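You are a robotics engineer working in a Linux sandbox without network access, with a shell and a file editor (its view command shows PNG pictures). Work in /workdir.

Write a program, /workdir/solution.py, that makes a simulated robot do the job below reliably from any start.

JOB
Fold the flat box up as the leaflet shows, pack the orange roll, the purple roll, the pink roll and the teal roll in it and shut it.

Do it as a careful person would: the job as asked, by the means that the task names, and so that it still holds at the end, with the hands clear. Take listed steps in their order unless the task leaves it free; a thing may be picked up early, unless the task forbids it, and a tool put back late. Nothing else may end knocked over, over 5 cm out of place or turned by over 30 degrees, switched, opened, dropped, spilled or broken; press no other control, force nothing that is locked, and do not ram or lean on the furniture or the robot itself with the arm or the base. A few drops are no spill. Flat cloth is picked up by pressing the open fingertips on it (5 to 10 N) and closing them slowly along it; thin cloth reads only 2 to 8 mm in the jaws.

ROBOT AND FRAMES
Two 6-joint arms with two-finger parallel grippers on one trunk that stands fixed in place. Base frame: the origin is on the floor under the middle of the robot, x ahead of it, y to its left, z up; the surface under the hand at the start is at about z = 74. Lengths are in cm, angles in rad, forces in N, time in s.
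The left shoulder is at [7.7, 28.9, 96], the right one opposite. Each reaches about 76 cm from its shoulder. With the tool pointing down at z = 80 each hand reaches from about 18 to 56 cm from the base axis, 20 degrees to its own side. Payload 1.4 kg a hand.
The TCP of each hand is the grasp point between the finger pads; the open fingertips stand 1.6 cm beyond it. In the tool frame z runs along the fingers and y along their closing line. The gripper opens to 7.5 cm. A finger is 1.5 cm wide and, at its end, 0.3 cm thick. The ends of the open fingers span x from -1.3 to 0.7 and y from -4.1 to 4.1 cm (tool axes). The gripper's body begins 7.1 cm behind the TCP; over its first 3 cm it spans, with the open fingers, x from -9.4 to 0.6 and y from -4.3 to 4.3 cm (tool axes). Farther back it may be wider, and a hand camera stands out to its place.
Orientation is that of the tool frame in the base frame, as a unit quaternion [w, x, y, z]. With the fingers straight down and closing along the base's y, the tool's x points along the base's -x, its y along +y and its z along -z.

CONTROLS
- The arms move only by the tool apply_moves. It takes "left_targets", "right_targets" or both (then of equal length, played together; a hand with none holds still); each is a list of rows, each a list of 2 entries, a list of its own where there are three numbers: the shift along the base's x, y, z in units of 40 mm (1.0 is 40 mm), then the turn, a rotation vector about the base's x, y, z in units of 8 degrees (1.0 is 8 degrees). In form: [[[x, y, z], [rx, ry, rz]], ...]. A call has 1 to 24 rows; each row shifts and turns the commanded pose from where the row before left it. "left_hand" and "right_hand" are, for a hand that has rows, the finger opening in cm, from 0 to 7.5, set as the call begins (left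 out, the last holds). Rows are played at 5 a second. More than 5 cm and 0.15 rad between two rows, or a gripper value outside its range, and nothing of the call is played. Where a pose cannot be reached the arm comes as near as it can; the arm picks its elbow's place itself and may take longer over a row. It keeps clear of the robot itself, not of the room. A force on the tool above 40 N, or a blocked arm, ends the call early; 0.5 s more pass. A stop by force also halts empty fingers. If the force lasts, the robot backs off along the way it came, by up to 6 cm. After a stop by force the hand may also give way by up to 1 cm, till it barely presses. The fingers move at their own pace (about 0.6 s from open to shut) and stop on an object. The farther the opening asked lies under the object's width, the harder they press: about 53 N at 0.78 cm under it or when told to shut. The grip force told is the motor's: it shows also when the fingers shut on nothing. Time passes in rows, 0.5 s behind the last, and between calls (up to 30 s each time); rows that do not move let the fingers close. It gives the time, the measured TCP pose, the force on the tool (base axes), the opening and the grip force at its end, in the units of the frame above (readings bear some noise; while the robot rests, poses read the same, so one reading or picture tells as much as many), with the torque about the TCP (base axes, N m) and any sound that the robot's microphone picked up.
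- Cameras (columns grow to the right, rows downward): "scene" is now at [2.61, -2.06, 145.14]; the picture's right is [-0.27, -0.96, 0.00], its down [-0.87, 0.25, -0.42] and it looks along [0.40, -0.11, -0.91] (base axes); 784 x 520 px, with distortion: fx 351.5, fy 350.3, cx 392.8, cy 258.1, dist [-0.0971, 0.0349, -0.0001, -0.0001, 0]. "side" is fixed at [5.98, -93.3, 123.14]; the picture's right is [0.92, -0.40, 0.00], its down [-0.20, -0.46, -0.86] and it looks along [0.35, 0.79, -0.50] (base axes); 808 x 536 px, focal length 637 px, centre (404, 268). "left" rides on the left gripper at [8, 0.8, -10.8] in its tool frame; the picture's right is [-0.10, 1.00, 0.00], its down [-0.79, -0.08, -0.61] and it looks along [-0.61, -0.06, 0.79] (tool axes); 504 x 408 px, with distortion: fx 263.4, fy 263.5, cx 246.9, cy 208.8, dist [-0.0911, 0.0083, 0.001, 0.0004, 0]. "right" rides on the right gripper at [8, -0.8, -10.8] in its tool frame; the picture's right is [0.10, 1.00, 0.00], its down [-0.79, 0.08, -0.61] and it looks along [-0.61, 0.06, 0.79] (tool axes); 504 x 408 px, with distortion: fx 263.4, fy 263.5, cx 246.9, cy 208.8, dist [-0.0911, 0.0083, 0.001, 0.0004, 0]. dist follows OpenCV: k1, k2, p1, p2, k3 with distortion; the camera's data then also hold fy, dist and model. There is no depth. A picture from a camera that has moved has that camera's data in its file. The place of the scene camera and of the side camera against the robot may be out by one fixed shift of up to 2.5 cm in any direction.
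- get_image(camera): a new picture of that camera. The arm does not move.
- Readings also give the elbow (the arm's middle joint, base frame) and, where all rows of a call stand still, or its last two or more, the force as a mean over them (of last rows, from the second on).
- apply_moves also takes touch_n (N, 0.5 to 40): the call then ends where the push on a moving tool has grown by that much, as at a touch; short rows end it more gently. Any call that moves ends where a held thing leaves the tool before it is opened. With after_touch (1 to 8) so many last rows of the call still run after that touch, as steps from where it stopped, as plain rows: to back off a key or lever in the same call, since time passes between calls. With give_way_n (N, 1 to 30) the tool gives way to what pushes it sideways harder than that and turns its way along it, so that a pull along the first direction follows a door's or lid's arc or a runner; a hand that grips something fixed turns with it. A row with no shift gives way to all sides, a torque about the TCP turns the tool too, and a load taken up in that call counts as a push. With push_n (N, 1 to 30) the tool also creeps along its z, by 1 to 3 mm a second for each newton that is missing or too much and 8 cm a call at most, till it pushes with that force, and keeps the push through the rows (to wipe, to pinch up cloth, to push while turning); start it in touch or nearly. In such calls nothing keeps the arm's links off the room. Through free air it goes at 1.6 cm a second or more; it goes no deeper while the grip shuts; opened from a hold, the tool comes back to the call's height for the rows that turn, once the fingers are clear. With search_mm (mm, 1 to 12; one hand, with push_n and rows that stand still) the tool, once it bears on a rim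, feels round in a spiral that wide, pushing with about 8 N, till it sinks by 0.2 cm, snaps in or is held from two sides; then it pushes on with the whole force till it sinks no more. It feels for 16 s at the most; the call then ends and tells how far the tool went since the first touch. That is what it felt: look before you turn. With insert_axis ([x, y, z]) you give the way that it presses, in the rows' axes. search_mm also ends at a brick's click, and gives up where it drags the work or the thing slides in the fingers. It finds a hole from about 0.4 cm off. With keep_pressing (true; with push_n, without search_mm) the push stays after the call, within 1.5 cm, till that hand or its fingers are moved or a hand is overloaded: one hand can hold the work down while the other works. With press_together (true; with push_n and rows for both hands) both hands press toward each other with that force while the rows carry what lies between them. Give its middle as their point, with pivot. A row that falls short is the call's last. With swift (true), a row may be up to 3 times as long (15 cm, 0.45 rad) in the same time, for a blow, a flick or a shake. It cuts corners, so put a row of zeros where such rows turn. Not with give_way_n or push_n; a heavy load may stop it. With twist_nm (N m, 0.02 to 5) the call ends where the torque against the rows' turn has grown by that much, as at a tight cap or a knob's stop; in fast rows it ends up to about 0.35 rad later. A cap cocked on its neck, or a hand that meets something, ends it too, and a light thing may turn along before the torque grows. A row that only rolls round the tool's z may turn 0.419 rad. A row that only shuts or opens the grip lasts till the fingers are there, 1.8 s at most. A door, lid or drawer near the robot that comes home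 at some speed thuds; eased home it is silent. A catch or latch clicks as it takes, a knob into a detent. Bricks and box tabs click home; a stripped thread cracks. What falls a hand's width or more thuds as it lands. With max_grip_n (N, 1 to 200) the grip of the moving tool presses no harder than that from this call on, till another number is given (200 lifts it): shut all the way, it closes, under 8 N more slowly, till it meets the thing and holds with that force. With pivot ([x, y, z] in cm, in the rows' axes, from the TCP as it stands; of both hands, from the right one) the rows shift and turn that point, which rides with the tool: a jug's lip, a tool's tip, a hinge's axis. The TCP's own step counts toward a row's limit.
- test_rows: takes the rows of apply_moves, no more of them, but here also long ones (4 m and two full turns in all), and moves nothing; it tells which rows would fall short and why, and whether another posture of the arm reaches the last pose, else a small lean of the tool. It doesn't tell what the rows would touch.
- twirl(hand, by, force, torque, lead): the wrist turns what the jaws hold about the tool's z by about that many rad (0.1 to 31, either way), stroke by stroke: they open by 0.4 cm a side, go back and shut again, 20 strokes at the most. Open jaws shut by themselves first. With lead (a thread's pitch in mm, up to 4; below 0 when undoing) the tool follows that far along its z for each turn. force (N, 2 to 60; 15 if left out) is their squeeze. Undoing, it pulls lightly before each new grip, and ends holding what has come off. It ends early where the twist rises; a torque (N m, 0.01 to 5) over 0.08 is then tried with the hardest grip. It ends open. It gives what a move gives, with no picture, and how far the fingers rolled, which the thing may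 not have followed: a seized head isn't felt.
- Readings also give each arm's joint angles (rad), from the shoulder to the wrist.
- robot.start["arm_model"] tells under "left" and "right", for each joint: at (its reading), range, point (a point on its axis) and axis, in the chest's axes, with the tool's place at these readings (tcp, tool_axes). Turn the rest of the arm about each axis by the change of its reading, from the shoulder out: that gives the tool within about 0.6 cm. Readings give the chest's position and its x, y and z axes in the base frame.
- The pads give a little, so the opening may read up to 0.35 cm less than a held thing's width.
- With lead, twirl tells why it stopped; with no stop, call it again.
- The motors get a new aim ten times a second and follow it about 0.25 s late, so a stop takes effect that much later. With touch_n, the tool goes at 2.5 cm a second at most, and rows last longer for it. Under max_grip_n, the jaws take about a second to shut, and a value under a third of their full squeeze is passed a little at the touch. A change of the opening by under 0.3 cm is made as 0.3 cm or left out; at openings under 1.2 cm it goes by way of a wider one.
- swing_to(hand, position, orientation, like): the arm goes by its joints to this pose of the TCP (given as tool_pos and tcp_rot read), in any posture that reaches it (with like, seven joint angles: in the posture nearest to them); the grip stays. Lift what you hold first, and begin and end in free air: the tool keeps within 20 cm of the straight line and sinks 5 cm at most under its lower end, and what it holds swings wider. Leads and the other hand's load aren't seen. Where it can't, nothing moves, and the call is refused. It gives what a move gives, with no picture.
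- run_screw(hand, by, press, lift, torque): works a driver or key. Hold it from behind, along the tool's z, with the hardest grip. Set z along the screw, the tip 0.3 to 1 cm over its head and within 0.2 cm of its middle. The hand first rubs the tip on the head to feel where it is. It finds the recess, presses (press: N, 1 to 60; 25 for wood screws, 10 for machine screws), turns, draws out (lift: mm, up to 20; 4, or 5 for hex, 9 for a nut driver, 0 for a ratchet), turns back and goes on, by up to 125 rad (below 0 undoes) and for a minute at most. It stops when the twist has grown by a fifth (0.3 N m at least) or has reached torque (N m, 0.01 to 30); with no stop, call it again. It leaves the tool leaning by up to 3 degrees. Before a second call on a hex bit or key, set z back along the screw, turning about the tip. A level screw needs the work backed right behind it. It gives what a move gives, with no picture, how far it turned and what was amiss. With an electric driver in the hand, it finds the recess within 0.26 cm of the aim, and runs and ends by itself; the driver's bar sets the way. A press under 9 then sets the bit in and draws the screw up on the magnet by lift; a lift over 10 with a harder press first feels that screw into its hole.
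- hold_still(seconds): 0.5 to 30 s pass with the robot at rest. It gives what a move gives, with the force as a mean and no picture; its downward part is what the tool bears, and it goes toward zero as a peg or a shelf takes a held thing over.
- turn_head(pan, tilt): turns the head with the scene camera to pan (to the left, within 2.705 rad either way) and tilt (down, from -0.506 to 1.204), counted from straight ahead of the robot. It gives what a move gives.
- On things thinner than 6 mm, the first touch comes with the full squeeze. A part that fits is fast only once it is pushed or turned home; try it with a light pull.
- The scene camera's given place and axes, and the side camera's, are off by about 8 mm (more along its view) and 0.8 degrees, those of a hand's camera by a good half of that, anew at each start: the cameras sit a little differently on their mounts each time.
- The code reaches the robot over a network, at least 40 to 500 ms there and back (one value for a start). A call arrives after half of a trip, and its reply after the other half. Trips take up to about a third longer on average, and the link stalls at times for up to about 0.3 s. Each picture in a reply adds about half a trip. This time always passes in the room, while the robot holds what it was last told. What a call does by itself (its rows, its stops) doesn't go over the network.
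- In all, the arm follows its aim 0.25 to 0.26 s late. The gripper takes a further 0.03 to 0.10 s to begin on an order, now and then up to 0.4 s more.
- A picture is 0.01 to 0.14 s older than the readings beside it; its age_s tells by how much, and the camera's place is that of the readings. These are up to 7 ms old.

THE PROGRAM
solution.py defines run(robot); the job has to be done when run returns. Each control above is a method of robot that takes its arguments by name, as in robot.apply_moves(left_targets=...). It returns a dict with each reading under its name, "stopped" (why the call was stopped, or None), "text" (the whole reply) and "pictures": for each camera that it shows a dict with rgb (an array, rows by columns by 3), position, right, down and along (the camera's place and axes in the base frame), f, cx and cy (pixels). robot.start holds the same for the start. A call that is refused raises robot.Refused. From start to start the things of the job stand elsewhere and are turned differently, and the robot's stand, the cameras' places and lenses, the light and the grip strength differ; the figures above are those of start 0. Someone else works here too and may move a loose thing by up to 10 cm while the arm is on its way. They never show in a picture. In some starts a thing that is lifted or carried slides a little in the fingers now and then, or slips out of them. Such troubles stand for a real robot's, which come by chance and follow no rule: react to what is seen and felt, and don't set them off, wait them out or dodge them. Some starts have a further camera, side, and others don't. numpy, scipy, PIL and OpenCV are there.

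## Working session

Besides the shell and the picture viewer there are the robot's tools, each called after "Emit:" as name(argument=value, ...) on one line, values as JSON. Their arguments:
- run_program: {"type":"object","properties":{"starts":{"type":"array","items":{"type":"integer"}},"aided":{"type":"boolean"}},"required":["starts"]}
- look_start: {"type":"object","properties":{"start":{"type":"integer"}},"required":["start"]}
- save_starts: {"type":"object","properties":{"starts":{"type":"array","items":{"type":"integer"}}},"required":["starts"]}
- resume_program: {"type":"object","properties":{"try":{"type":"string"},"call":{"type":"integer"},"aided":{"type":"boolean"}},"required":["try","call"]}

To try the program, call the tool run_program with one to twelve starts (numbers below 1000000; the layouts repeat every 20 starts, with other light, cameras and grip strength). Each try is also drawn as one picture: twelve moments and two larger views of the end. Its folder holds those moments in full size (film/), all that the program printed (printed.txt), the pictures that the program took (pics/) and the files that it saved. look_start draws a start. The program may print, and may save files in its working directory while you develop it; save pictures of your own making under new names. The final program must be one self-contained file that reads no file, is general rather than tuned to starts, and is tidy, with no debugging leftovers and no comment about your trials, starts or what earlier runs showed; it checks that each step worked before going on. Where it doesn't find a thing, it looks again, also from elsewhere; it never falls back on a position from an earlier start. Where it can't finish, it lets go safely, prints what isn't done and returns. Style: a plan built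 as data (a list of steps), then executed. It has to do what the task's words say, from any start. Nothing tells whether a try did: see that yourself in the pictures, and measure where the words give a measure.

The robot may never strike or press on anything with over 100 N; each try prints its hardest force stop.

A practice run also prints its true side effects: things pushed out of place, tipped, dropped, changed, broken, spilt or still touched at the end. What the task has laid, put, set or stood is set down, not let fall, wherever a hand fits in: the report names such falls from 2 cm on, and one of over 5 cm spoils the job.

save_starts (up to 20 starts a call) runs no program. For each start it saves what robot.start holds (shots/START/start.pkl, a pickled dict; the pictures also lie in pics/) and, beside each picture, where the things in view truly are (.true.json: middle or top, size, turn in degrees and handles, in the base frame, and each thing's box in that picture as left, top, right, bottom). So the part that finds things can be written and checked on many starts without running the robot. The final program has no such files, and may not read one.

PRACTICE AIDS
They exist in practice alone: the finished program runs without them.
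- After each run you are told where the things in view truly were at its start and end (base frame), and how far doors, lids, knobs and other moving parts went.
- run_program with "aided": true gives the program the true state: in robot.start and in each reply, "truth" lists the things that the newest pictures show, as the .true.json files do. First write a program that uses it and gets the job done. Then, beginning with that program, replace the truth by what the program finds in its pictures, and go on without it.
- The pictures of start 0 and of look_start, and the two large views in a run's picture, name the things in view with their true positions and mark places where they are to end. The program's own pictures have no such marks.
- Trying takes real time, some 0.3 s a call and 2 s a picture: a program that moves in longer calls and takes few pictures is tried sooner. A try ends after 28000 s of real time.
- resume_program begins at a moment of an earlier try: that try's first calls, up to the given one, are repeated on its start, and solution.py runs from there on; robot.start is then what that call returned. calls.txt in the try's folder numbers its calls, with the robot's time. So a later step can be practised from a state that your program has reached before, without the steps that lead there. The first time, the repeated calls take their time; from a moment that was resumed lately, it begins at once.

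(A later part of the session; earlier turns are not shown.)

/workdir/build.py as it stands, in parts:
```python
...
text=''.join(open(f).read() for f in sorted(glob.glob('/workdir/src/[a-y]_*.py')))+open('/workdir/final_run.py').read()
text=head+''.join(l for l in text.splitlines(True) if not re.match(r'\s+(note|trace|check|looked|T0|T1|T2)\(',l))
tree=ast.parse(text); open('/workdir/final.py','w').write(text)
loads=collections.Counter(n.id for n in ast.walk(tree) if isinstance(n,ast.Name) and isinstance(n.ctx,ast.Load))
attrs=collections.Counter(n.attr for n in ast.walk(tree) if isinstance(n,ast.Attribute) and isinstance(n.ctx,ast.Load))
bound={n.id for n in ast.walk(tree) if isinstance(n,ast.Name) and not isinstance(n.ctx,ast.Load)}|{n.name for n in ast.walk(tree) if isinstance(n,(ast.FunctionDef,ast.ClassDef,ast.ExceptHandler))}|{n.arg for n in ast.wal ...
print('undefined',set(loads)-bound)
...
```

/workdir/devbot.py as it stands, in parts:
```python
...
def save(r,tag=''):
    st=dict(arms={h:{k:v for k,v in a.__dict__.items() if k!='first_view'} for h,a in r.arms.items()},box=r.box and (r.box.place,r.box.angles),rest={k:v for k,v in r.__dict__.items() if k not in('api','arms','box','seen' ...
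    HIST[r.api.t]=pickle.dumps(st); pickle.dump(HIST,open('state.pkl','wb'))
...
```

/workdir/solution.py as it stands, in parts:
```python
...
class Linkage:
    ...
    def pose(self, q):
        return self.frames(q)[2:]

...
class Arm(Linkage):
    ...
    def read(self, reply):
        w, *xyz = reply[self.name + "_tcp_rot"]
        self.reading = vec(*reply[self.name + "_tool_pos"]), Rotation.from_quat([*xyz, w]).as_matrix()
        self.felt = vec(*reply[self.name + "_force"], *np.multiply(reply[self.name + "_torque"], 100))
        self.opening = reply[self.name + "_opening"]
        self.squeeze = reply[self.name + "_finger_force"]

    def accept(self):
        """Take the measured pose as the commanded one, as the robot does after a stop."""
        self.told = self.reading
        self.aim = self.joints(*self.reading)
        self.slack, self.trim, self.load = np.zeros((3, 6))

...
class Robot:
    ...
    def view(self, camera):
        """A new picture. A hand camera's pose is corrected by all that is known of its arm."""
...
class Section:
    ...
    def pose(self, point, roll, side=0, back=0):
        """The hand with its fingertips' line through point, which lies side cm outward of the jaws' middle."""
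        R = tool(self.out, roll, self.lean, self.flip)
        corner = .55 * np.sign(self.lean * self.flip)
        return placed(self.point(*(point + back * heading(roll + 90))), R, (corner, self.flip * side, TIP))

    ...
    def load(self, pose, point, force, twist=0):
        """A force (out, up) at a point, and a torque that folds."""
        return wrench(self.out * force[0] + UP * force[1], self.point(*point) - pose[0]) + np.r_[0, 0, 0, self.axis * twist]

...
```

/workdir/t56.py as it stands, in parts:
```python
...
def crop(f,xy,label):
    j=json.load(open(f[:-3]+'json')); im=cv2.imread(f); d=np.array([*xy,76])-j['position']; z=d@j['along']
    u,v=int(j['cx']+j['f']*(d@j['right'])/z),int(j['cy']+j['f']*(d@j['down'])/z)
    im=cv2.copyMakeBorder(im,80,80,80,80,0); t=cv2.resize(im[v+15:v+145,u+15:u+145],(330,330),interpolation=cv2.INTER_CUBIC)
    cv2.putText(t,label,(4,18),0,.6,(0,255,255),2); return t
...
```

```bash
cd /workdir && sed -n 2470,2748p solution.py
```

```text
    """Put back a roll that is held, let go of the box and park both hands."""
    arm, grasp = robot.carrying or (None, None)
    if arm and holds_roll(arm):
        robot.travel(arm, lifted(grasp, OVER_WALLS))
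        set_down(robot, arm, grasp)
    robot.carrying = None
    for arm in sorted(robot.arms.values(), key=lambda arm: arm is robot.bracing):
        if arm is robot.bracing:
            let_go(robot)
        elif robot.box and robot.clearance(arm, arm.goal, arm.opening, other=False) < 1.5:
            robot.move(arm, grip=WIDE if arm.opening > 4 else 3.5, squeeze=200, wait=4)
            p, R = arm.pose(arm.goal)
            if arm.margin(arm.joints(p - 4 * R[:, 2], R), 0) > 0:
                robot.move(arm, (p - 4 * R[:, 2], R), step=1)
            robot.rise(arm)
    for name in ("right", "left"):
        robot.park(robot.arms[name])


def see_box(robot, view):
    """Find the box in a scene picture, wherever it has got to and whatever has sprung back; the view, placed against it."""
    known = robot.box
    changes = known and (LID_SHAPES if known.angles["back wall"] > 10 else FRONT_SHAPES if front_bend(known) > 30 else None)
    shapes = [known.folded(change) for change in changes] if changes else [known]
    guesses = [box for box in [find_box(view, shape) for shape in shapes] + shapes if box]
    if not guesses:
        raise Failed("the box cannot be seen")
    return robot.look("scene", slid=1.5, guesses=guesses, view=view)


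def find_things(robot):
    """With the hands clear, find the box, the leaflet and the rolls; the head turns further if one is not seen."""
    clear_hands(robot)
    under_lid = robot.box and robot.box.angles["lid"] > SPRUNG_LID
    robot.rolls = {colour: place for colour, place in robot.rolls.items() if under_lid or colour in robot.packed}
    for pan, tilt in HEAD_POSES:
        robot.take(robot.api.turn_head(pan=pan, tilt=tilt))
        try:
            view = see_box(robot, robot.view("scene"))
        except Failed as trouble:
            missing = str(trouble)
            continue
        see_packed(robot, view)
        for colour in SPOTS.keys() - robot.rolls.keys():
            lies_badly(robot, view, colour)
        robot.leaflet = robot.leaflet or find_leaflet(view)
        missing = [f"the {colour} roll" for colour in SPOTS if colour not in robot.rolls] + ["the leaflet"] * (not robot.leaflet)
        if not missing:
            return
        missing = " and ".join(missing) + " cannot be seen"
    raise Failed(missing)


def survey(robot):
    robot.leaflet = None
    find_things(robot)
    robot.tray, robot.brink = list(robot.rolls.values()), min(SURE_TABLE, robot.box.place[0] - 7)


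def calibrate(robot, name):
    """Look at the blank in several postures, which tells how far the arm's readings are off."""
    arm = robot.arms[name]

    def serves(pose):
        return merit(robot, arm, [pose]) > 1 and len(card_edges(arm.lens(pose), robot.box)[0]) > 110

    robot.park(robot.other(arm))
    for spot, angle, roll, lean in VIEWS[name]:
        poses = (placed(robot.box.at(spot + vec(x, y, 0)), tool(turn(UP, angle + swung) @ Y, roll, lean + more))
                 for x in (0, -4, 4) for y in (0, 5, 10) for swung in (0, -25, 25) for more in (0, -15, -30, -45, 15))
        for pose in itertools.islice(filter(serves, poses), 1):
            robot.travel(arm, pose, WIDE)
            robot.look(name, slid=0)
    robot.park(arm)
    robot.look("scene", slid=0)


def panel_needs(robot, name):
    stages = (0, plan_thumb), (18, plan_curl), (75, plan_thumb)
    return [({name: angle}, planner, [name]) for angle, planner in stages if angle > robot.box.angles[name] - 30]


def lift_off(robot, chain):
    """Fold a chain of panels until its edge stays high enough to be pinched; where one grip slips, the next is tried."""
    flat, raised = itertools.cycle(CHAIN_GRIPS if len(chain) > 1 else FLAT_GRIPS), itertools.cycle(RAISED_GRIPS)
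    for _ in range(12):
        rest = sum(robot.box.angles[name] for name in chain)
        if rest >= PINCHED:
            return
        fold(robot, chain, *next(flat if rest < 2 else raised))
    raise Failed(f"the {chain[-1]} does not come off the table")


def vantage(robot, arm, name, shapes):
    """How sharply, and from which pose, a hand camera tells a crease's angle best, by edges that stand against the table."""
    box, parent = robot.box, PANELS[name][0]
    creases = [name] + [other for other in NAMES[1:] if other != name and box.angles[other]]
    known = np.diag(np.r_[1, 1, 1, .05, .05, .05, 20, np.full(len(creases) - 1, 4)] ** -2)
    middle = (2 * box.on(parent, OUTLINES[parent].mean(0)) + box.crease(name)[0]) / 3

    def sharpness(pose, shape):
        lens = arm.lens(pose)
        points, normals, owners = card_edges(lens, shape)
        if len(points) < 40:
            return 0
        bare = shape.cast(lens.eye, lens.rays(lens.project(points) + 7 * normals))[0] == 0
        J = edge_rates(lens, shape, points[bare], normals[bare], owners[bare], creases)
        return np.linalg.inv(J.T @ J / 9 + known)[6, 6] ** -.5

    def rate(pose):
        return merit(robot, arm, [pose], touching=()) > 1.5 and min(sharpness(pose, shape) for shape in shapes)

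    axes = [tool(turn(UP, angle) @ X, 0, lean) for angle in range(0, 360, 30) for lean in (-20, 0, 20, 40)]
    return best_of([placed(middle - far * R @ arm.camera[1][:, 2], R, arm.camera[0]) for R in axes for far in (23, 29)], rate)


def face(robot, arm, name, shapes):
    """Take a hand camera to where it tells these shapes of the box apart."""
    rating, pose = vantage(robot, arm, name, shapes)
    if not rating:
        raise Failed(f"no view of the {name}")
    robot.travel(arm, pose, WIDE)


def measure(robot, arm, name):
    """Look from close by how far a panel stands up."""
    face(robot, arm, name, [robot.box.folded({name: robot.box.angles[name] + off}) for off in (-10, 8)])
    robot.look(arm.name, {name: (0, 88), **{ear: (-10, 0) for ear in family(name)[1:]}}, 1.5)


def stand_up(robot, name, wished):
    """Fold a panel until it stays upright by itself; with each push a little less will do."""
    if robot.box.angles[name] >= PINCHED:       # a try that broke off may have left it anywhere
        with contextlib.suppress(Failed):
            measure(robot, robot.arms["right"], name)
    make_room(robot, panel_needs(robot, name), wished)
    for enough in (84, 83, 80, 78, 77, 76):
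        lift_off(robot, [name])
        measure(robot, curl(robot, [name]) if robot.box.angles[name] < 48 else flatten(robot, [name], 160), name)
        if robot.box.angles[name] >= enough:
            return
    raise Failed(f"the {name} does not stay up")


def turn_ear(robot, name, least):
    """Fold an ear in; it is folded again where the hand was held up well short of its plan."""
    make_room(robot, [({}, plan_ear, ear) for ear in EARS if robot.box.angles[ear] < 40], UNTOUCHED, .7)
    for enough in (77, 74, least):
        hoped = fold_ear(robot, name)
        if robot.box.angles[name] >= max(least, min(enough, hoped - 5)):
            return
    raise Failed(f"the {name} does not stay in")


def ready_to_roll(box):
    return box.angles["front wall"] > 13 and front_bend(box) > 38


def lift_front(robot):
    """Crease the front wall and the wall top so far that the inner wall can be rolled in. Returns the hand's place for that."""
    for _ in range(4):
        if front_bend(robot.box) > 30:
            make_room(robot, [({}, plan_roll)], (37, -14, -15), .5)
            cut = face_front(robot)
            if ready_to_roll(robot.box):
                return cut
        let_go(robot)
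        if front_bend(robot.box) < PINCHED and robot.box.angles["front wall"] < 12:
            make_room(robot, [({}, plan_thumb, FRONT[1:])], (38.5, -15, -10))
            lift_off(robot, FRONT[1:])
        make_room(robot, [({}, plan_raise), (front_shape(25, 45, 0), plan_roll)], (37, -14, -15), .7)
        raise_front(robot)
    raise Failed("the front wall does not stay up")


def lock_front(robot):
    """Roll the inner wall in and press it home. Its tabs click as they go in, and without them the front wall springs back."""
    if robot.box.angles["front wall"] < 80:
        cut = lift_front(robot)
        robot.clicks = 0
        roll_front(robot, cut)
        find_things(robot)
    for _ in range(3):
        if robot.box.angles["front wall"] > 80:
            press_home(robot)
            find_things(robot)
        if robot.clicks >= 2:
            break
    if robot.box.angles["front wall"] < 80:
        raise Failed("the tabs do not go into their slots")


def last_needs(robot, angles):
    return [(angles, plan_lid)] + [(angles, plan_carry, colour) for colour in SPOTS if colour not in robot.packed]


def lift_back(robot):
    if robot.box.angles["back wall"] < 10:
        flap = [({}, plan_thumb, ["flap"])] if robot.box.angles["flap"] < PINCHED else []
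        make_room(robot, flap + [({"flap": max(17, robot.box.angles["flap"])}, plan_back)] + last_needs(robot, RAISED), (37, -12, 0))
        lift_off(robot, ["flap"])
        arm = raise_back(robot)
        robot.look(arm.name, {"back wall": (0, 45), "flap": (20, 80)})
    if robot.box.angles["back wall"] < 10:
        raise Failed("the back wall does not stay up")


def pack(robot, *colours):
    for colour in colours:
        for tries in range(4):
            if colour in robot.packed or colour not in robot.rolls:
                break
            if in_box(robot.box, robot.rolls[colour]):
                nudge(robot, colour)
            else:
                carry(robot, colour, fussy=tries < 2)
        if np.abs(robot.box.local(robot.rolls.get(colour, (0, 99)))).max() > 5.6:
            raise Failed(f"the {colour} roll is not seen in the box")
        robot.packed.add(colour)


def close(robot):
    """Shut the lid, and see with the hands clear that it stays shut."""
    if not is_shut(robot.box):
        make_room(robot, [({}, plan_lid)], (35, -12, 0), .6)
        shut_lid(robot)
        find_things(robot)
    if not is_shut(robot.box):
        raise Failed("the lid springs open")


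PLAN = [
    ("find the blank, the rolls and the leaflet", survey),
    ("measure the right arm", calibrate, "right"),
    ("measure the left arm", calibrate, "left"),
    ("measure again where the things are", survey),
    ("fold the far side up", stand_up, "far side", UNTOUCHED),
    ("fold the near side up", stand_up, "near side", UNTOUCHED),
    ("fold the far back ear in", turn_ear, "far back ear", 78),
    ("fold the far front ear in", turn_ear, "far front ear", 68),
    ("fold the near front ear in", turn_ear, "near front ear", 68),
    ("fold the near back ear in", turn_ear, "near back ear", 78),
    ("fold the front wall up", lift_front),
    ("roll the inner wall in and lock its tabs", lock_front),
    ("fold the far wing in", stand_up, "far wing", (39, -12, 0)),
    ("fold the near wing in", stand_up, "near wing", (39, -12, 0)),
    ("fold the flap in and the back wall up", lift_back),
    *((f"pack the {colour} roll", pack, *list(SPOTS)[:k + 1]) for k, colour in enumerate(SPOTS)),
    ("see that all rolls lie at their places", pack, *SPOTS),
    ("shut the lid", close),
]


def attempt(robot, text, action, *arguments):
    """Do a step; after a mishap, clear the hands, look round and try again, at last elsewhere. Tells whether it worked."""
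    robot.wary = 0
    for again in range(7):
        try:
            if again and action is not survey:
                find_things(robot)
            if again in (3, 5) and action not in (survey, calibrate):
                move_aside(robot)
            action(robot, *arguments)
            return True
        except Exception as trouble:        # a failed check, a refused call, or a fit that breaks down on a poor picture
            print(f"Trying to {text}: {trouble}")
    return False


def run(robot):
    robot, steps = Robot(robot), list(PLAN)
    while steps and attempt(robot, *steps[0]):
        steps.pop(0)
    if steps:
        print("Not done:", "; ".join(text for text, *_ in steps))
    try:
        clear_hands(robot)
    except Exception as trouble:
        print("The hands could not be parked:", trouble)
```

```bash
cd /workdir && grep -n -i -E "open\(|pickle|truth|imwrite|\.save|trace\(|note\(|check\(|looked\(|TODO|debug|start [0-9]|trial|earlier run|print\(" solution.py; sed -n 1,60p solution.py; ls runs | tail -20; ls runs/123_start155/pics | tail -12; tail -20 runs/123_start155/printed.txt
```

```text
519:    pixels = view.focal[0] * np.sqrt(np.trace(prior[:3, :3]) / np.sum((view.eye - box.origin) ** 2) + np.trace(prior[3:, 3:]))
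2735:            print(f"Trying to {text}: {trouble}")
2744:        print("Not done:", "; ".join(text for text, *_ in steps))
2748:        print("The hands could not be parked:", trouble)
"""Fold the flat box up as its leaflet shows, pack the four rolls in it and shut it.

The cameras measure the box by fitting a model of its panels to the card's edges. Each fold is planned in box axes,
and the box is slid to where the arms reach it. PLAN, at the end, lists the steps; each checks its own result.
"""

import contextlib
import copy
import itertools

import cv2
import numpy as np
from scipy.spatial.transform import Rotation

# ---------------------------------------------------------------- geometry
# Lengths are in cm. Hinge angles and leans are in degrees, joint angles in radians.

TABLE = 74.0
X, Y, UP = np.eye(3)
HANDS = ("left", "right")


class Failed(Exception):
    """A step did not work."""


def vec(*values):
    return np.array(values, float)


def unit(v):
    return v / (np.linalg.norm(v, axis=-1, keepdims=True) + 1e-12)


def sin(degrees):
    return np.sin(np.radians(degrees))


def cos(degrees):
    return np.cos(np.radians(degrees))


def turn(axis, degrees):
    return cv2.Rodrigues(np.asarray(axis, float) * np.radians(degrees))[0]


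def rotation_vector(R):
    return Rotation.from_matrix(R).as_rotvec()


def about(k, radians):
    """Rotations about base axis k, for an array of angles."""
    i, j = (k + 1) % 3, (k + 2) % 3
    R = np.zeros(np.shape(radians) + (3, 3))
    R[..., k, k] = 1
    R[..., i, i] = R[..., j, j] = np.cos(radians)
    R[..., j, i] = np.sin(radians)
    R[..., i, j] = -R[..., j, i]
    return R

122_start139
123_start140
123_start141
123_start143
123_start145
123_start146
123_start148
123_start150
123_start153
123_start155
123_start156
123_start157
123_start158
124_start0
124_start13
124_start16
124_start8
125_start0
125_start13
125_start8
892_left.json
892_left.png
941_scene.json
941_scene.png
944_right.json
944_right.png
966_scene.json
966_scene.png
969_right.json
969_right.png
991_right.json
991_right.png
Trying to fold the far back ear in: the fingers missed the far back ear
Trying to shut the lid: the flap does not go in
Trying to shut the lid: the orange roll and the pink roll and the teal roll cannot be seen
Trying to shut the lid: the orange roll and the pink roll and the teal roll cannot be seen
Trying to shut the lid: the orange roll and the pink roll and the teal roll cannot be seen
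Trying to shut the lid: the orange roll and the pink roll and the teal roll cannot be seen
Trying to shut the lid: the orange roll and the pink roll and the teal roll cannot be seen
Trying to shut the lid: the orange roll and the pink roll and the teal roll cannot be seen
Not done: shut the lid
```

```bash
cd /workdir && export OMP_NUM_THREADS=1 OPENBLAS_NUM_THREADS=1; ls runs/123_start155/pics | sort -n | tail -70 | grep png | tr '\n' ' '; echo; grep -n -E "SPRUNG_LID|LID_SHAPES|^RAISED|def is_shut|def see_packed|def shut_lid" solution.py; sed -n '/^def is_shut/,/^def /p;/^def see_packed/,/^def /p;/^def shut_lid/,/^def /p' solution.py; cat runs/123_start155/pics/1760_scene.json; ls runs/123_start155
```

```text
1596_right.png 1602_right.png 1609_right.png 1615_right.png 1638_left.png 1657_left.png 1680_left.png 1707_left.png 1714_scene.png 1729_left.png 1752_left.png 1760_scene.png 1762_scene.png 1764_scene.png 1766_scene.png 1770_scene.png 1772_scene.png 1774_scene.png 1776_scene.png 1780_scene.png 1782_scene.png 1784_scene.png 1786_scene.png 1790_scene.png 1792_scene.png 1794_scene.png 1796_scene.png 1800_scene.png 1802_scene.png 1804_scene.png 1806_scene.png 1810_scene.png 1812_scene.png 1814_scene.png 1816_scene.png 
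1887:def see_packed(robot, view):
2037:SPRUNG_LID, AJAR, TUCKING = 40, 60, 70
2040:RAISED, SHUT = {"back wall": 22, "lid": 1, "flap": 61}, {"back wall": 87, "lid": 94, "flap": 85}
2126:    if lid > SPRUNG_LID:        # a lid that has been down gives way too easily, so the rear finger has to push the wall
2162:    shape = box if box.angles["lid"] > SPRUNG_LID else box.folded(RAISED)
2245:def is_shut(box, within=4):
2249:def shut_lid(robot):
2460:LID_SHAPES = RAISED, SHUT, *({**RAISED, "back wall": wall, "lid": lid} for wall, lid in ((50, 28), (54, 58), (85, 82)))
2465:RAISED_GRIPS = (8, 4), (10, 4), (6, 4), (18, 4)
2492:    changes = known and (LID_SHAPES if known.angles["back wall"] > 10 else FRONT_SHAPES if front_bend(known) > 30 else None)
2503:    under_lid = robot.box and robot.box.angles["lid"] > SPRUNG_LID
def see_packed(robot, view):
    """Note which of the rolls in a picture lie at their places, clear of where the lid's wings and flap come down."""
    for colour, place in see_rolls(robot, view).items():
        place, leeway = robot.box.local(place), .5 * (colour in robot.packed)
        robot.packed.discard(colour)
        if np.abs(place).max() < 4.3 + leeway and np.linalg.norm(place - SPOTS[colour]) < 1.8 + leeway:
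            robot.packed.add(colour)


def in_box(box, place):
def is_shut(box, within=4):
    return box.angles["back wall"] + box.angles["lid"] > 180 - within


def shut_lid(robot):
def shut_lid(robot):
    arm = robot.arms["left"]
    sweeping, style, stop = planned(robot, plan_lid)
    lower_lid(robot, sweeping, stop)
    tucked = False
    for tries in itertools.count():
        robot.travel(arm, tucking_poses(robot.box, style)[0], CAGE)
        robot.look(arm.name, {"lid": (AJAR - 15, 92), "flap": (40, 90)}, 1)
        if is_shut(robot.box, 15 if tucked else 4):
            break
        if tries == 3:
            raise Failed("the flap does not go in")
        tucked = tuck_flap(robot, style)
    robot.move(robot.arms["right"], wait=2)
    robot.rise(robot.arms["right"], 8)
    robot.box = robot.box.folded(SHUT)


# ---------------------------------------------------------------- moving the box to where the arms can work on it

PLACES = np.array([(x, y, angle) for x in np.arange(30, 44, 1.5) for y in range(-32, -5, 2) for angle in range(-45, 21, 5)])
PRESSED = {"left": (("inner wall", 15), ("front wall", 10.6), ("base", 4), ("base", 0)),
           "right": (("flap", -30.3), ("lid", -26), ("lid", -19))}
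ASTRIDE = 4.2       # the jaws' opening round the front wall


def table_room(robot, box):
{"position": [3.41, -1.23, 145.6], "right": [-0.152, -0.9884, 0.0], "down": [-0.8723, 0.1342, -0.4701], "along": [0.4647, -0.0715, -0.8826], "f": 379.3, "cx": 392.8, "cy": 258.1, "fy": 378.0, "dist": [-0.0971, 0.0349, -0.0001, -0.0001, 0], "model": "radial", "age_s": 0.048}calls.txt
film
film.png
pics
printed.txt
solution.py
```

View /workdir/runs/123_start155/pics/1760_scene.png

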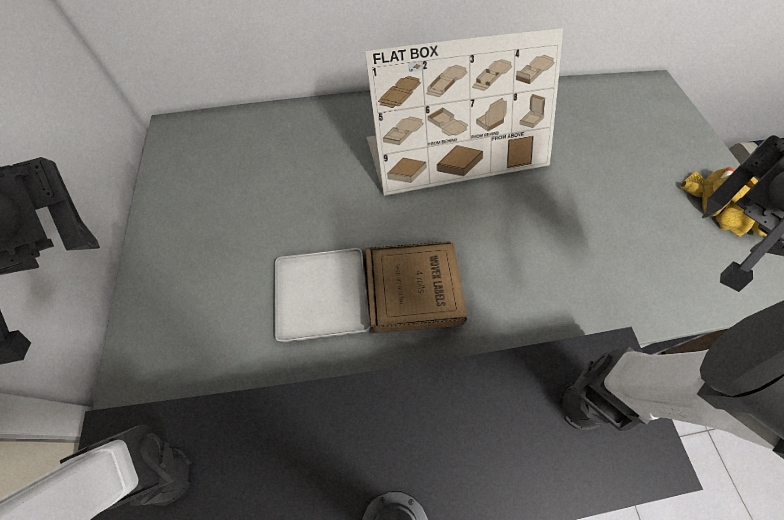

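```bash
cd /workdir && export OMP_NUM_THREADS=1 OPENBLAS_NUM_THREADS=1; cat > t49.py <<'E'
import json,pickle,types,sys,numpy as np
from PIL import Image
def pic(f): j=json.load(open(f[:-3]+'json')); j['rgb']=np.array(Image.open(f).convert('RGB')); return j
for src in ('old/final_v2.py','solution.py'):
    G={'__name__':'s'}; exec(open(src).read(),G)
    shots=iter([1760,1762,1764,1766])
    st=pickle.load(open('shots/15/start.pkl','rb'))
    api=types.SimpleNamespace(start=st,turn_head=lambda **k:None,get_image=lambda camera:{'pictures':{camera:pic(f'runs/123_start155/pics/{next(shots)}_scene.png')}})
    r=G['Robot'](api)
    for a in r.arms.values(): a.reading=a.pose(G['PARKED'][a.name]); a.accept()
    r.take=lambda x:x; G['clear_hands']=lambda r:None
    ang={n:90 for n in G['NAMES'][1:]}; ang.update(G['SHUT'])
    r.box=G['Box']((35,-12,0),ang)
    r.rolls={c:np.array([35.,-12.]) for c in G['SPOTS']}; r.packed={'purple'}; r.leaflet=(np.array([60,-25,74.]),-G['X'])
    try:
        G['find_things'](r); print(src,'found',np.round(r.box.place,1),{k:round(r.box.angles[k]) for k in G['SHUT']},'shut',G['is_shut'](r.box)); G['close'](r); print(' close ok')
    except Exception as e: print(src,type(e).__name__,e)
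E
time python3 t49.py
```

```text
old/final_v2.py Failed the orange roll and the pink roll and the teal roll cannot be seen
solution.py found [33.  -9.6 -3.6] {'back wall': 85, 'lid': 82, 'flap': 61} shut False
solution.py AttributeError 'types.SimpleNamespace' object has no attribute 'apply_moves'
real	4m13.851s
user	3m36.458s
sys	0m36.232s
```

```bash
cd /workdir && nproc; ls runs/123_start155/film; for s in 141 143 145 146 148 150 153 155 156 158; do echo $s $(ls runs/123_start$s/pics | grep png | sort -n | tail -3 | tr '\n' ' '); done; sed -n '/    def look(/,/^    def /p;/^def find_box/,/^def /p' solution.py; sed -n '/^def lower_lid/,/^def is_shut/p' solution.py
```

```text
2
00_0s.png
01_152s.png
02_586s.png
03_1329s.png
04_2171s.png
05_2970s.png
06_3512s.png
07_3696s.png
08_3849s.png
09_3960s.png
10_4049s.png
11_4138s.png
141 1376_left.png 1393_left.png 1400_scene.png
143 1371_left.png 1387_left.png 1395_scene.png
145 1171_left.png 1187_left.png 1194_scene.png
146 1302_left.png 1319_left.png 1327_scene.png
148 1467_left.png 1485_left.png 1492_scene.png
150 1340_left.png 1358_left.png 1366_scene.png
153 1329_left.png 1346_left.png 1354_scene.png
155 1812_scene.png 1814_scene.png 1816_scene.png
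156 1408_left.png 1426_left.png 1434_scene.png
158 1109_left.png 1127_left.png 1136_scene.png
def find_box(view, known=None):
    """The flat blank, or the box in a known shape and near a known place; None if it is not seen."""
    def shapes(heading):
        box = Box((*(known.place[:2] if known else (0, 0)), heading), known and known.angles)
        for name in NAMES:
            corners = box.on(name, OUTLINES[name]) - view.eye
            yield 1, view.eye + corners * (TABLE - view.eye[2]) / corners[:, 2:] - box.origin

    evidence = (2 * from_above(view, tinted(colours(view), "card")) - 1) * ~HIDDEN
    share, place = best_match(evidence, shapes, known.place[2] + np.arange(-44, 45, 2) if known else np.arange(-180, 180, 2))
    return Box(place, known and known.angles) if share > .3 else None


def find_leaflet(view):
    def look(self, camera, ranges=None, slid=.6, guesses=None, view=None):
        """Measure the box with a camera; a hand that cannot make it out looks again from higher up and comes back.

        ranges gives for each crease in doubt the span that its angle may lie in, slid is how far the box may have moved,
        and guesses are boxes to choose from. Returns the view, placed against the box.
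        """
        view, arm = view or self.view(camera), self.arms.get(camera)
        try:
            return self.match(camera, view, ranges or {}, slid, guesses)
        except Failed:
            if not arm:
                raise
        here = arm.pose(arm.goal)
        self.travel(arm, self.overview(arm))
        view = self.match(camera, self.view(camera), ranges or {}, slid, guesses)
        self.travel(arm, here)
        return view

    def match(self, camera, view, ranges, slid, guesses):
def lower_lid(robot, style, stop):
    """With the left hand as a stop before the box, the right one stands the back wall up and brings the lid most of the way down."""
    arm, helper = robot.arms["right"], robot.arms["left"]
    before = stop[0] + 1.5 * robot.box.R[:, 1], stop[1]
    robot.make_way(helper, [stop, lifted(stop, 6)])
    robot.travel(helper, lifted(before, 5), 0)
    robot.move(helper, before, stop, step=1, wait=1)
    wall, lid = (robot.box.angles[name] for name in ("back wall", "lid"))
    if wall + lid < 60:
        robot.travel(arm, placed(robot.box.at((0, -26, 19)), tool(robot.box.R[:, 1], 25, *style)), WIDE)
        robot.look(arm.name, {"back wall": (wall - 20, wall + 15), "lid": (lid - 12, lid + 12)})
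    path = sweep(robot.box, style)
    robot.travel(arm, path[0][0], WIDE)
    for pose, load in path[1:]:
        robot.move(arm, pose, load=load, step=.8, wait=1)
    forward = robot.box.R[:, 1]
    robot.move(arm, load=load + wrench(4 * forward), wait=4)
    gap = np.clip((arm.now[0] - pose[0] + TIP * (arm.now[1] - pose[1])[:, 2]) @ forward, .5, 2.2)
    robot.move(arm, (pose[0] + gap * forward, pose[1]), load=load + wrench(forward), wait=3)
    robot.box = Box(robot.box.place + (gap - .5) * forward, {**robot.box.angles, "back wall": 90, "lid": AJAR + 2})
    robot.move(helper, lifted(before, 1), (before[0] + robot.box.R @ vec(0, 2, 4), stop[1]), step=1)


def tuck_flap(robot, style):
    """The left hand pushes the flap under the lid and lowers it in behind the inner wall, while the right one backs the box."""
    backer, arm = robot.arms["right"], robot.arms["left"]
    flap, forward = np.clip(robot.box.angles["flap"], 40, 58), robot.box.R[:, 1]
    robot.move(arm, lifted(on_corner(robot.box, max(robot.box.angles["lid"], AJAR - 3), flap, 2.3, *style, .6), .5), step=.8, wait=1)
    robot.settle(arm, .35, 2)
    backing = backer.pose(backer.goal)[1] @ vec(0, 0, TIP) - forward * WIDE / 2

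    def go(lid, flap, depth, gap, push, press):
        """How far above its aim the rear fingertip stays."""
        goal, rear = on_corner(robot.box, lid, flap, depth, *style, gap), vec(0, style[1] * CAGE / 2, TIP)
        inward, down = robot.box.folded({"lid": lid}).turns[NAMES.index("lid")].T[1:]
        loads = {"left": wrench(push * inward, goal[1] @ (rear * vec(1, -1, 1))) + wrench(press * down, goal[1] @ rear),
                 "right": wrench(.7 * push * forward, backing)}
        paths = {"left": np.linspace(arm.goal, arm.joints(*goal), 5)[1:], "right": [backer.goal]}
        robot.play(paths, None, loads, wait=1)
        return (arm.now[0] - goal[0] + (arm.now[1] - goal[1]) @ rear)[2]

    def held_off():
        """Whether the front fingertip stays so far forward that the flap must be outside the box."""
        p, R = arm.pose(arm.goal)
        return (arm.tip - p - TIP * R[:, 2]) @ forward > 1.3

    press, stages = 0, [(flap, 1.6, .6, 0), (68, 1.9, 0, .8), (78, TUCK_DEPTH, -.1, 1.8), (88, TUCK_DEPTH, -.2, 2.8)]
    for push, beyond in ((4.3, .55), (5.5, .8), (6.8, 1.1)):
        for stage in stages + [(100, TUCK_DEPTH, -beyond, force) for force in (push - .8, push)]:
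            press = np.clip(press + np.clip(1.5 * go(TUCKING, *stage, press), -1, 1), -4, 3)
        go(76, 100, TUCK_DEPTH, -beyond, push, press + 1)
        tucked = (go(82, 100, TUCK_DEPTH, -beyond, push, press + 2.5) < .35 and not held_off()
                  and go(85, 100, 1.1, -beyond, push, press + 3.5) < .9)
        if tucked:
            for force in (6, 9, 1):
                go(88, 90, -.1, 0, 0, force)
            break
        stages = []     # the flap's edge stands on the wall top, so it has to be pushed further under
        go(77, 100, TUCK_DEPTH, -beyond, push, press)
    else:
        go(TUCKING, flap, 1.6, .6, 0, 0)
    robot.rise(arm, 7)
    robot.box = robot.box.folded({"lid": 88, "flap": 86} if tucked else {"lid": TUCKING, "flap": flap})
    return tucked


def is_shut(box, within=4):
```

View /workdir/runs/123_start155/film.png

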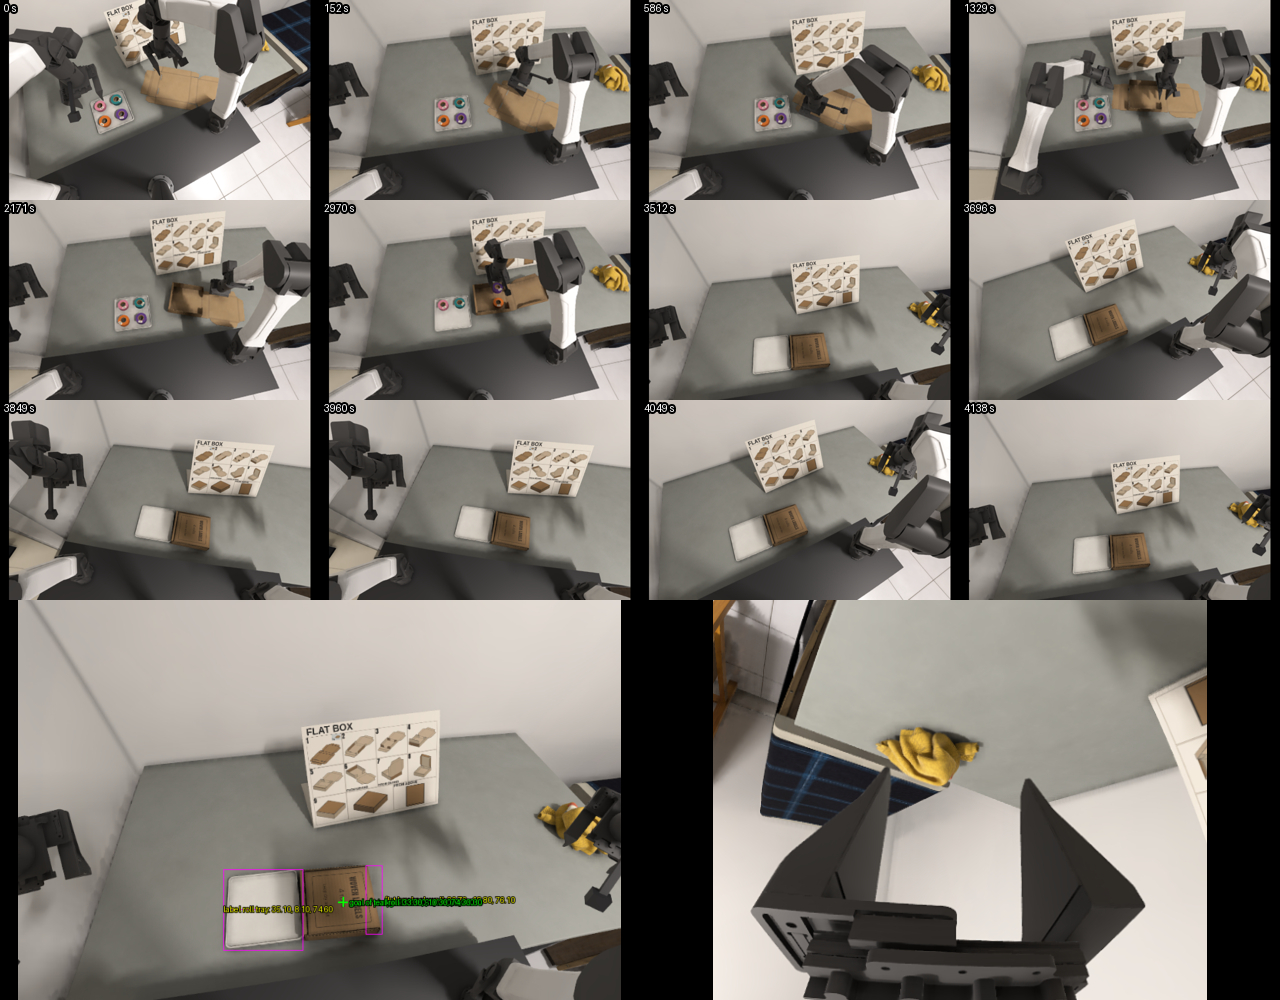

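```bash
cd /workdir && export OMP_NUM_THREADS=1 OPENBLAS_NUM_THREADS=1; sed -n '/    def match(/,/^    def /p' solution.py; python3 - <<'E'
from PIL import Image, ImageDraw
L=[(155,'1752_left','1760_scene'),(145,'1187_left','1194_scene'),(156,'1426_left','1434_scene')]
W=Image.new('RGB',(3*600,486+500))
for i,(s,a,b) in enumerate(L):
    im=Image.open(f'runs/123_start{s}/pics/{a}.png').convert('RGB').resize((600,486),Image.LANCZOS); W.paste(im,(600*i,0))
    import json,numpy as np
    j=json.load(open(f'runs/123_start{s}/pics/{b}.json')); d=np.array([34,-11,77])-j['position']; z=d@j['along']; u=j['cx']+j['f']*(d@j['right'])/z; v=j['cy']+j['f']*(d@j['down'])/z
    im=Image.open(f'runs/123_start{s}/pics/{b}.png').convert('RGB').crop((int(u-84),int(v-70),int(u+84),int(v+70))).resize((600,500),Image.LANCZOS); W.paste(im,(600*i,486))
    ImageDraw.Draw(W).text((600*i+5,5),str(s),fill='red')
W.save('cmp155.png')
E
cat > t50.py <<'E'
import json,pickle,types,sys,time,numpy as np
from PIL import Image
def pic(f): j=json.load(open(f[:-3]+'json')); j['rgb']=np.array(Image.open(f).convert('RGB')); return j
G={'__name__':'s'}; exec(open('solution.py').read(),G)
for a in sys.argv[1:]:
    s,k=a.split(':'); s=int(s); t=time.time()
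    st=pickle.load(open(f'shots/{s%20}/start.pkl','rb'))
    api=types.SimpleNamespace(start=st,get_image=lambda camera:{'pictures':{camera:pic(f'runs/123_start{s}/pics/{k}_scene.png')}})
    r=G['Robot'](api)
    for a in r.arms.values(): a.reading=a.pose(G['PARKED'][a.name]); a.accept()
    ang={n:90 for n in G['NAMES'][1:]}; ang.update(G['SHUT'])
    v=r.view('scene'); r.box=G['find_box'](v,G['Box']((35,-12,0),ang)); first=r.box.place.copy()
    G['see_box'](r,v); print(s,k,np.round(first,1),np.round(r.box.place,1),{k:round(r.box.angles[k]) for k in G['SHUT']},'shut',G['is_shut'](r.box),round(time.time()-t),flush=True)
E
(timeout 280 python3 t50.py 155:1760 155:1762 156:1434 158:1136 & timeout 280 python3 t50.py 145:1194 146:1327 141:1400 150:1366; wait)
```

```text
    def match(self, camera, view, ranges, slid, guesses):
        """Fit the box to a picture, and with it that camera's own errors."""
        arm = self.arms.get(camera)
        tries = []
        for box in guesses or [self.box]:
            link = np.zeros((6, 21))
            link[:, :3] = -np.array([[*X, 0, 0, 0], [*Y, 0, 0, 0], np.radians([*np.cross(UP, view.eye - box.origin), *UP])]).T
            link[:, ERRORS[camera]] = arm.jacobian(arm.q, view.eye) if arm else np.eye(6)
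            loose = {name: 3.0 for name in NAMES[1:] if arm and box.angles[name] and name not in ranges}
            for far in (slid, 2.5 + slid):
                doubt = self.doubt + np.diag(np.r_[far, far, 3 * far, np.zeros(18)] ** 2)
                prior = link @ doubt @ link.T + np.diag(vec(.15, .15, .15, .007, .007, .007) ** 2)
                fit = best_fit(view, box, prior, loose, ranges)
                tries.append((fit.score - 8 * (far > slid), box, link, fit, doubt, prior))
                if fit.agree > .8 * fit.count:
                    break
        _, box, link, fit, doubt, prior = max(tries, key=lambda each: each[0])
        if not fit.good:
            raise Failed("the box is not seen where it should be")
        gain = doubt @ link.T @ np.linalg.inv(prior)
        change = gain @ fit.change
        self.doubt = doubt - gain @ (prior - fit.spread) @ gain.T
        for name, each in self.arms.items():
            each.offset = each.offset + change[ERRORS[name]]
        self.scene_error = self.scene_error + change[ERRORS["scene"]]
        self.box = Box(box.place + change[:3], {**box.angles, **{name: fit.box.angles[name] for name in ranges}})
        fit.view.eye, fit.view.R = carried((fit.view.eye, fit.view.R), box, self.box, "base")
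        return fit.view


# ---------------------------------------------------------------- placing a hand

def tool(line, roll=0, lean=0, flip=1):
    """Fingers down and closing along the level way line. roll lifts the finger on that side,
    lean swings the fingers to the left of line, and flip = -1 puts the camera on the other side."""
    y = line * flip
    return turn(np.cross(line, UP), roll) @ turn(line, lean) @ np.c_[np.cross(UP, y), y, -UP]


def placed(point, R, tip=(0, 0, TIP)):
    """The pose that brings a point of the tool to a point in the room."""
    return point - R @ np.asarray(tip, float), R


def lifted(pose, by):
    return pose[0] + UP * by, pose[1]


def carried(pose, before, after, name):
    """Where a pose gets to that rides on a panel."""
    k = NAMES.index(name)
    Q = after.turns[k] @ before.turns[k].T
    return after.shifts[k] + (pose[0] - before.shifts[k]) @ Q.T, Q @ pose[1]


def joints_of(arm, poses):
    return arm.joints(np.array([p for p, _ in poses]), np.array([R for _, R in poses]))


def merit(robot, arm, poses, opening=WIDE, **options):
    """How well the arm takes all these poses: negative if one is out of reach or not clear."""
    q = joints_of(arm, poses)
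    margin = arm.margin(q).min()
    if margin < 0 or np.abs(np.diff(q[:, 5])).max(initial=0) > 2.5:
        return margin - 9
    return min(margin * 10 - .4, robot.clearance(arm, q, opening, **{"touching": NAMES, **options}).min())


def best_of(options, rate):
    """The highest rating, and the option that has it. Plans are rated so that 1 is good and 0 is impossible."""
    return max(((rate(option), option) for option in options), key=lambda pair: pair[0], default=(0, None))


# ---------------------------------------------------------------- folding a panel off the table

SLIDES = 62              # above this slant between a panel and a pad, its edge slides
PRESS, INWARD = 22, 3    # how the thumb bears on the card, N
OVERTURNING = vec(-5, -17)      # the same, while it pushes a steep panel over
PINCHED = 14             # from this angle on, an edge is high enough to be pinched
CREASE_YIELD = 1.25      # N cm for each cm of crease
CREASE_LENGTH = {name: 3.5 if "ear" in name else 15 if "wing" in name else 14.4 if name == "flap" else 16 for name in NAMES}
WIDTH = {"far side": 3.92, "near side": 3.92, "front wall": 3.89, "wall top": .68, "inner wall": 3.71,
         "back wall": 3.92, "lid": 16.27, "flap": 3.1, "far wing": 3.1, "near wing": 3.1}


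def springs_back_to(angle):
    return np.maximum(.6 * (angle - 13), 0)


def crease_torque(name, angle, rest):
    return CREASE_YIELD * CREASE_LENGTH[name] * np.clip((angle - rest) / (15 + rest / 1.5), -1, 1)


def heading(degrees):
    return vec(cos(degrees), sin(degrees))


def cross(a, b):
    return a[0] * b[1] - a[1] * b[0]


class Section:
    """A hand in a cut across a chain of panels. Points are (out, up) from the first crease, which lies on the table."""

    def __init__(self, robot, arm, chain, along, lean, flip):
155 1760 [33.  -9.5 -4. ] [33.  -9.7 -3.8] {'back wall': 85, 'lid': 82, 'flap': 61} shut False 64
145 1194 [ 43.5 -12.   -6. ] [ 42.6 -11.9  -9.3] {'back wall': 87, 'lid': 94, 'flap': 85} shut True 64
146 1327 [ 39. -10.   0.] [ 38.7 -10.   -0.9] {'back wall': 87, 'lid': 94, 'flap': 85} shut True 45
155 1762 [33.5 -9.5 -2. ] [33.1 -9.6 -3.7] {'back wall': 87, 'lid': 94, 'flap': 85} shut True 61
141 1400 [ 39.5 -12.5   0. ] [ 39.5 -12.4   0.1] {'back wall': 85, 'lid': 82, 'flap': 61} shut False 62
156 1434 [ 39.  -13.5   0. ] [ 38.6 -13.5  -1.9] {'back wall': 87, 'lid': 94, 'flap': 85} shut True 54
150 1366 [ 36. -12.  -6.] [ 35.9 -12.   -7.2] {'back wall': 87, 'lid': 94, 'flap': 85} shut True 62
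158 1136 [ 39.  -11.5   0. ] [ 39.2 -11.6  -0. ] {'back wall': 87, 'lid': 94, 'flap': 85} shut True 62
```

View /workdir/cmp155.png

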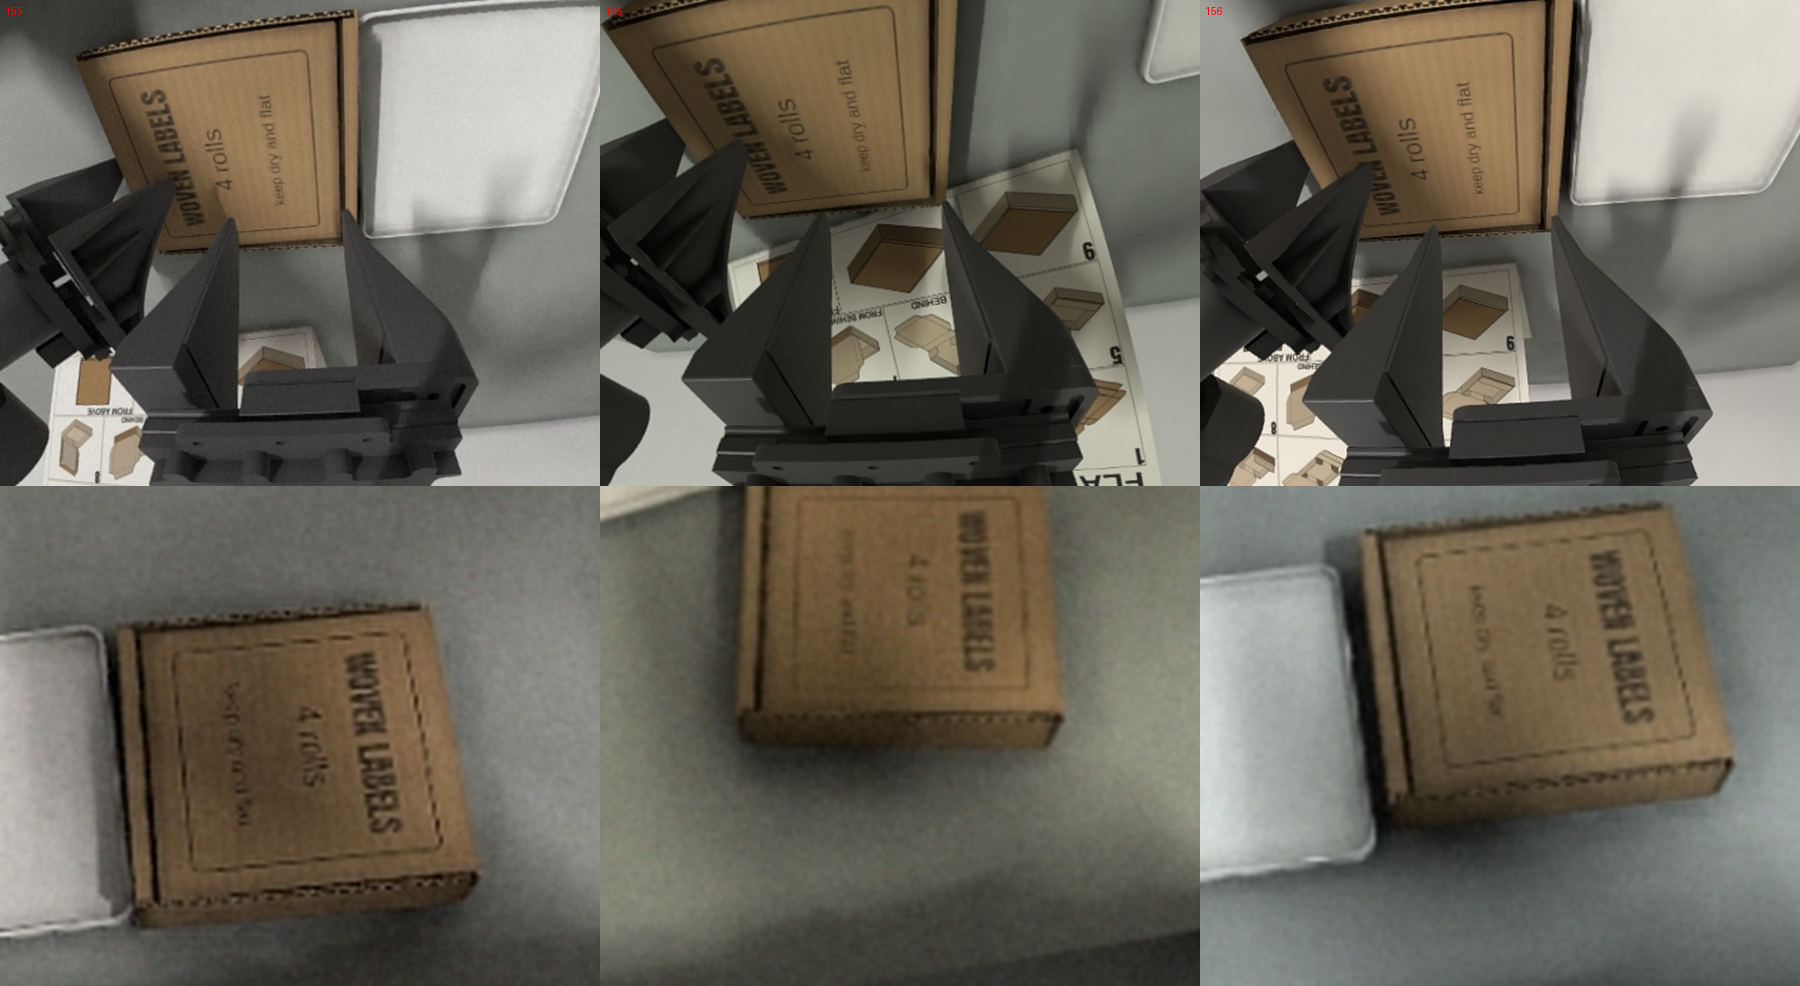

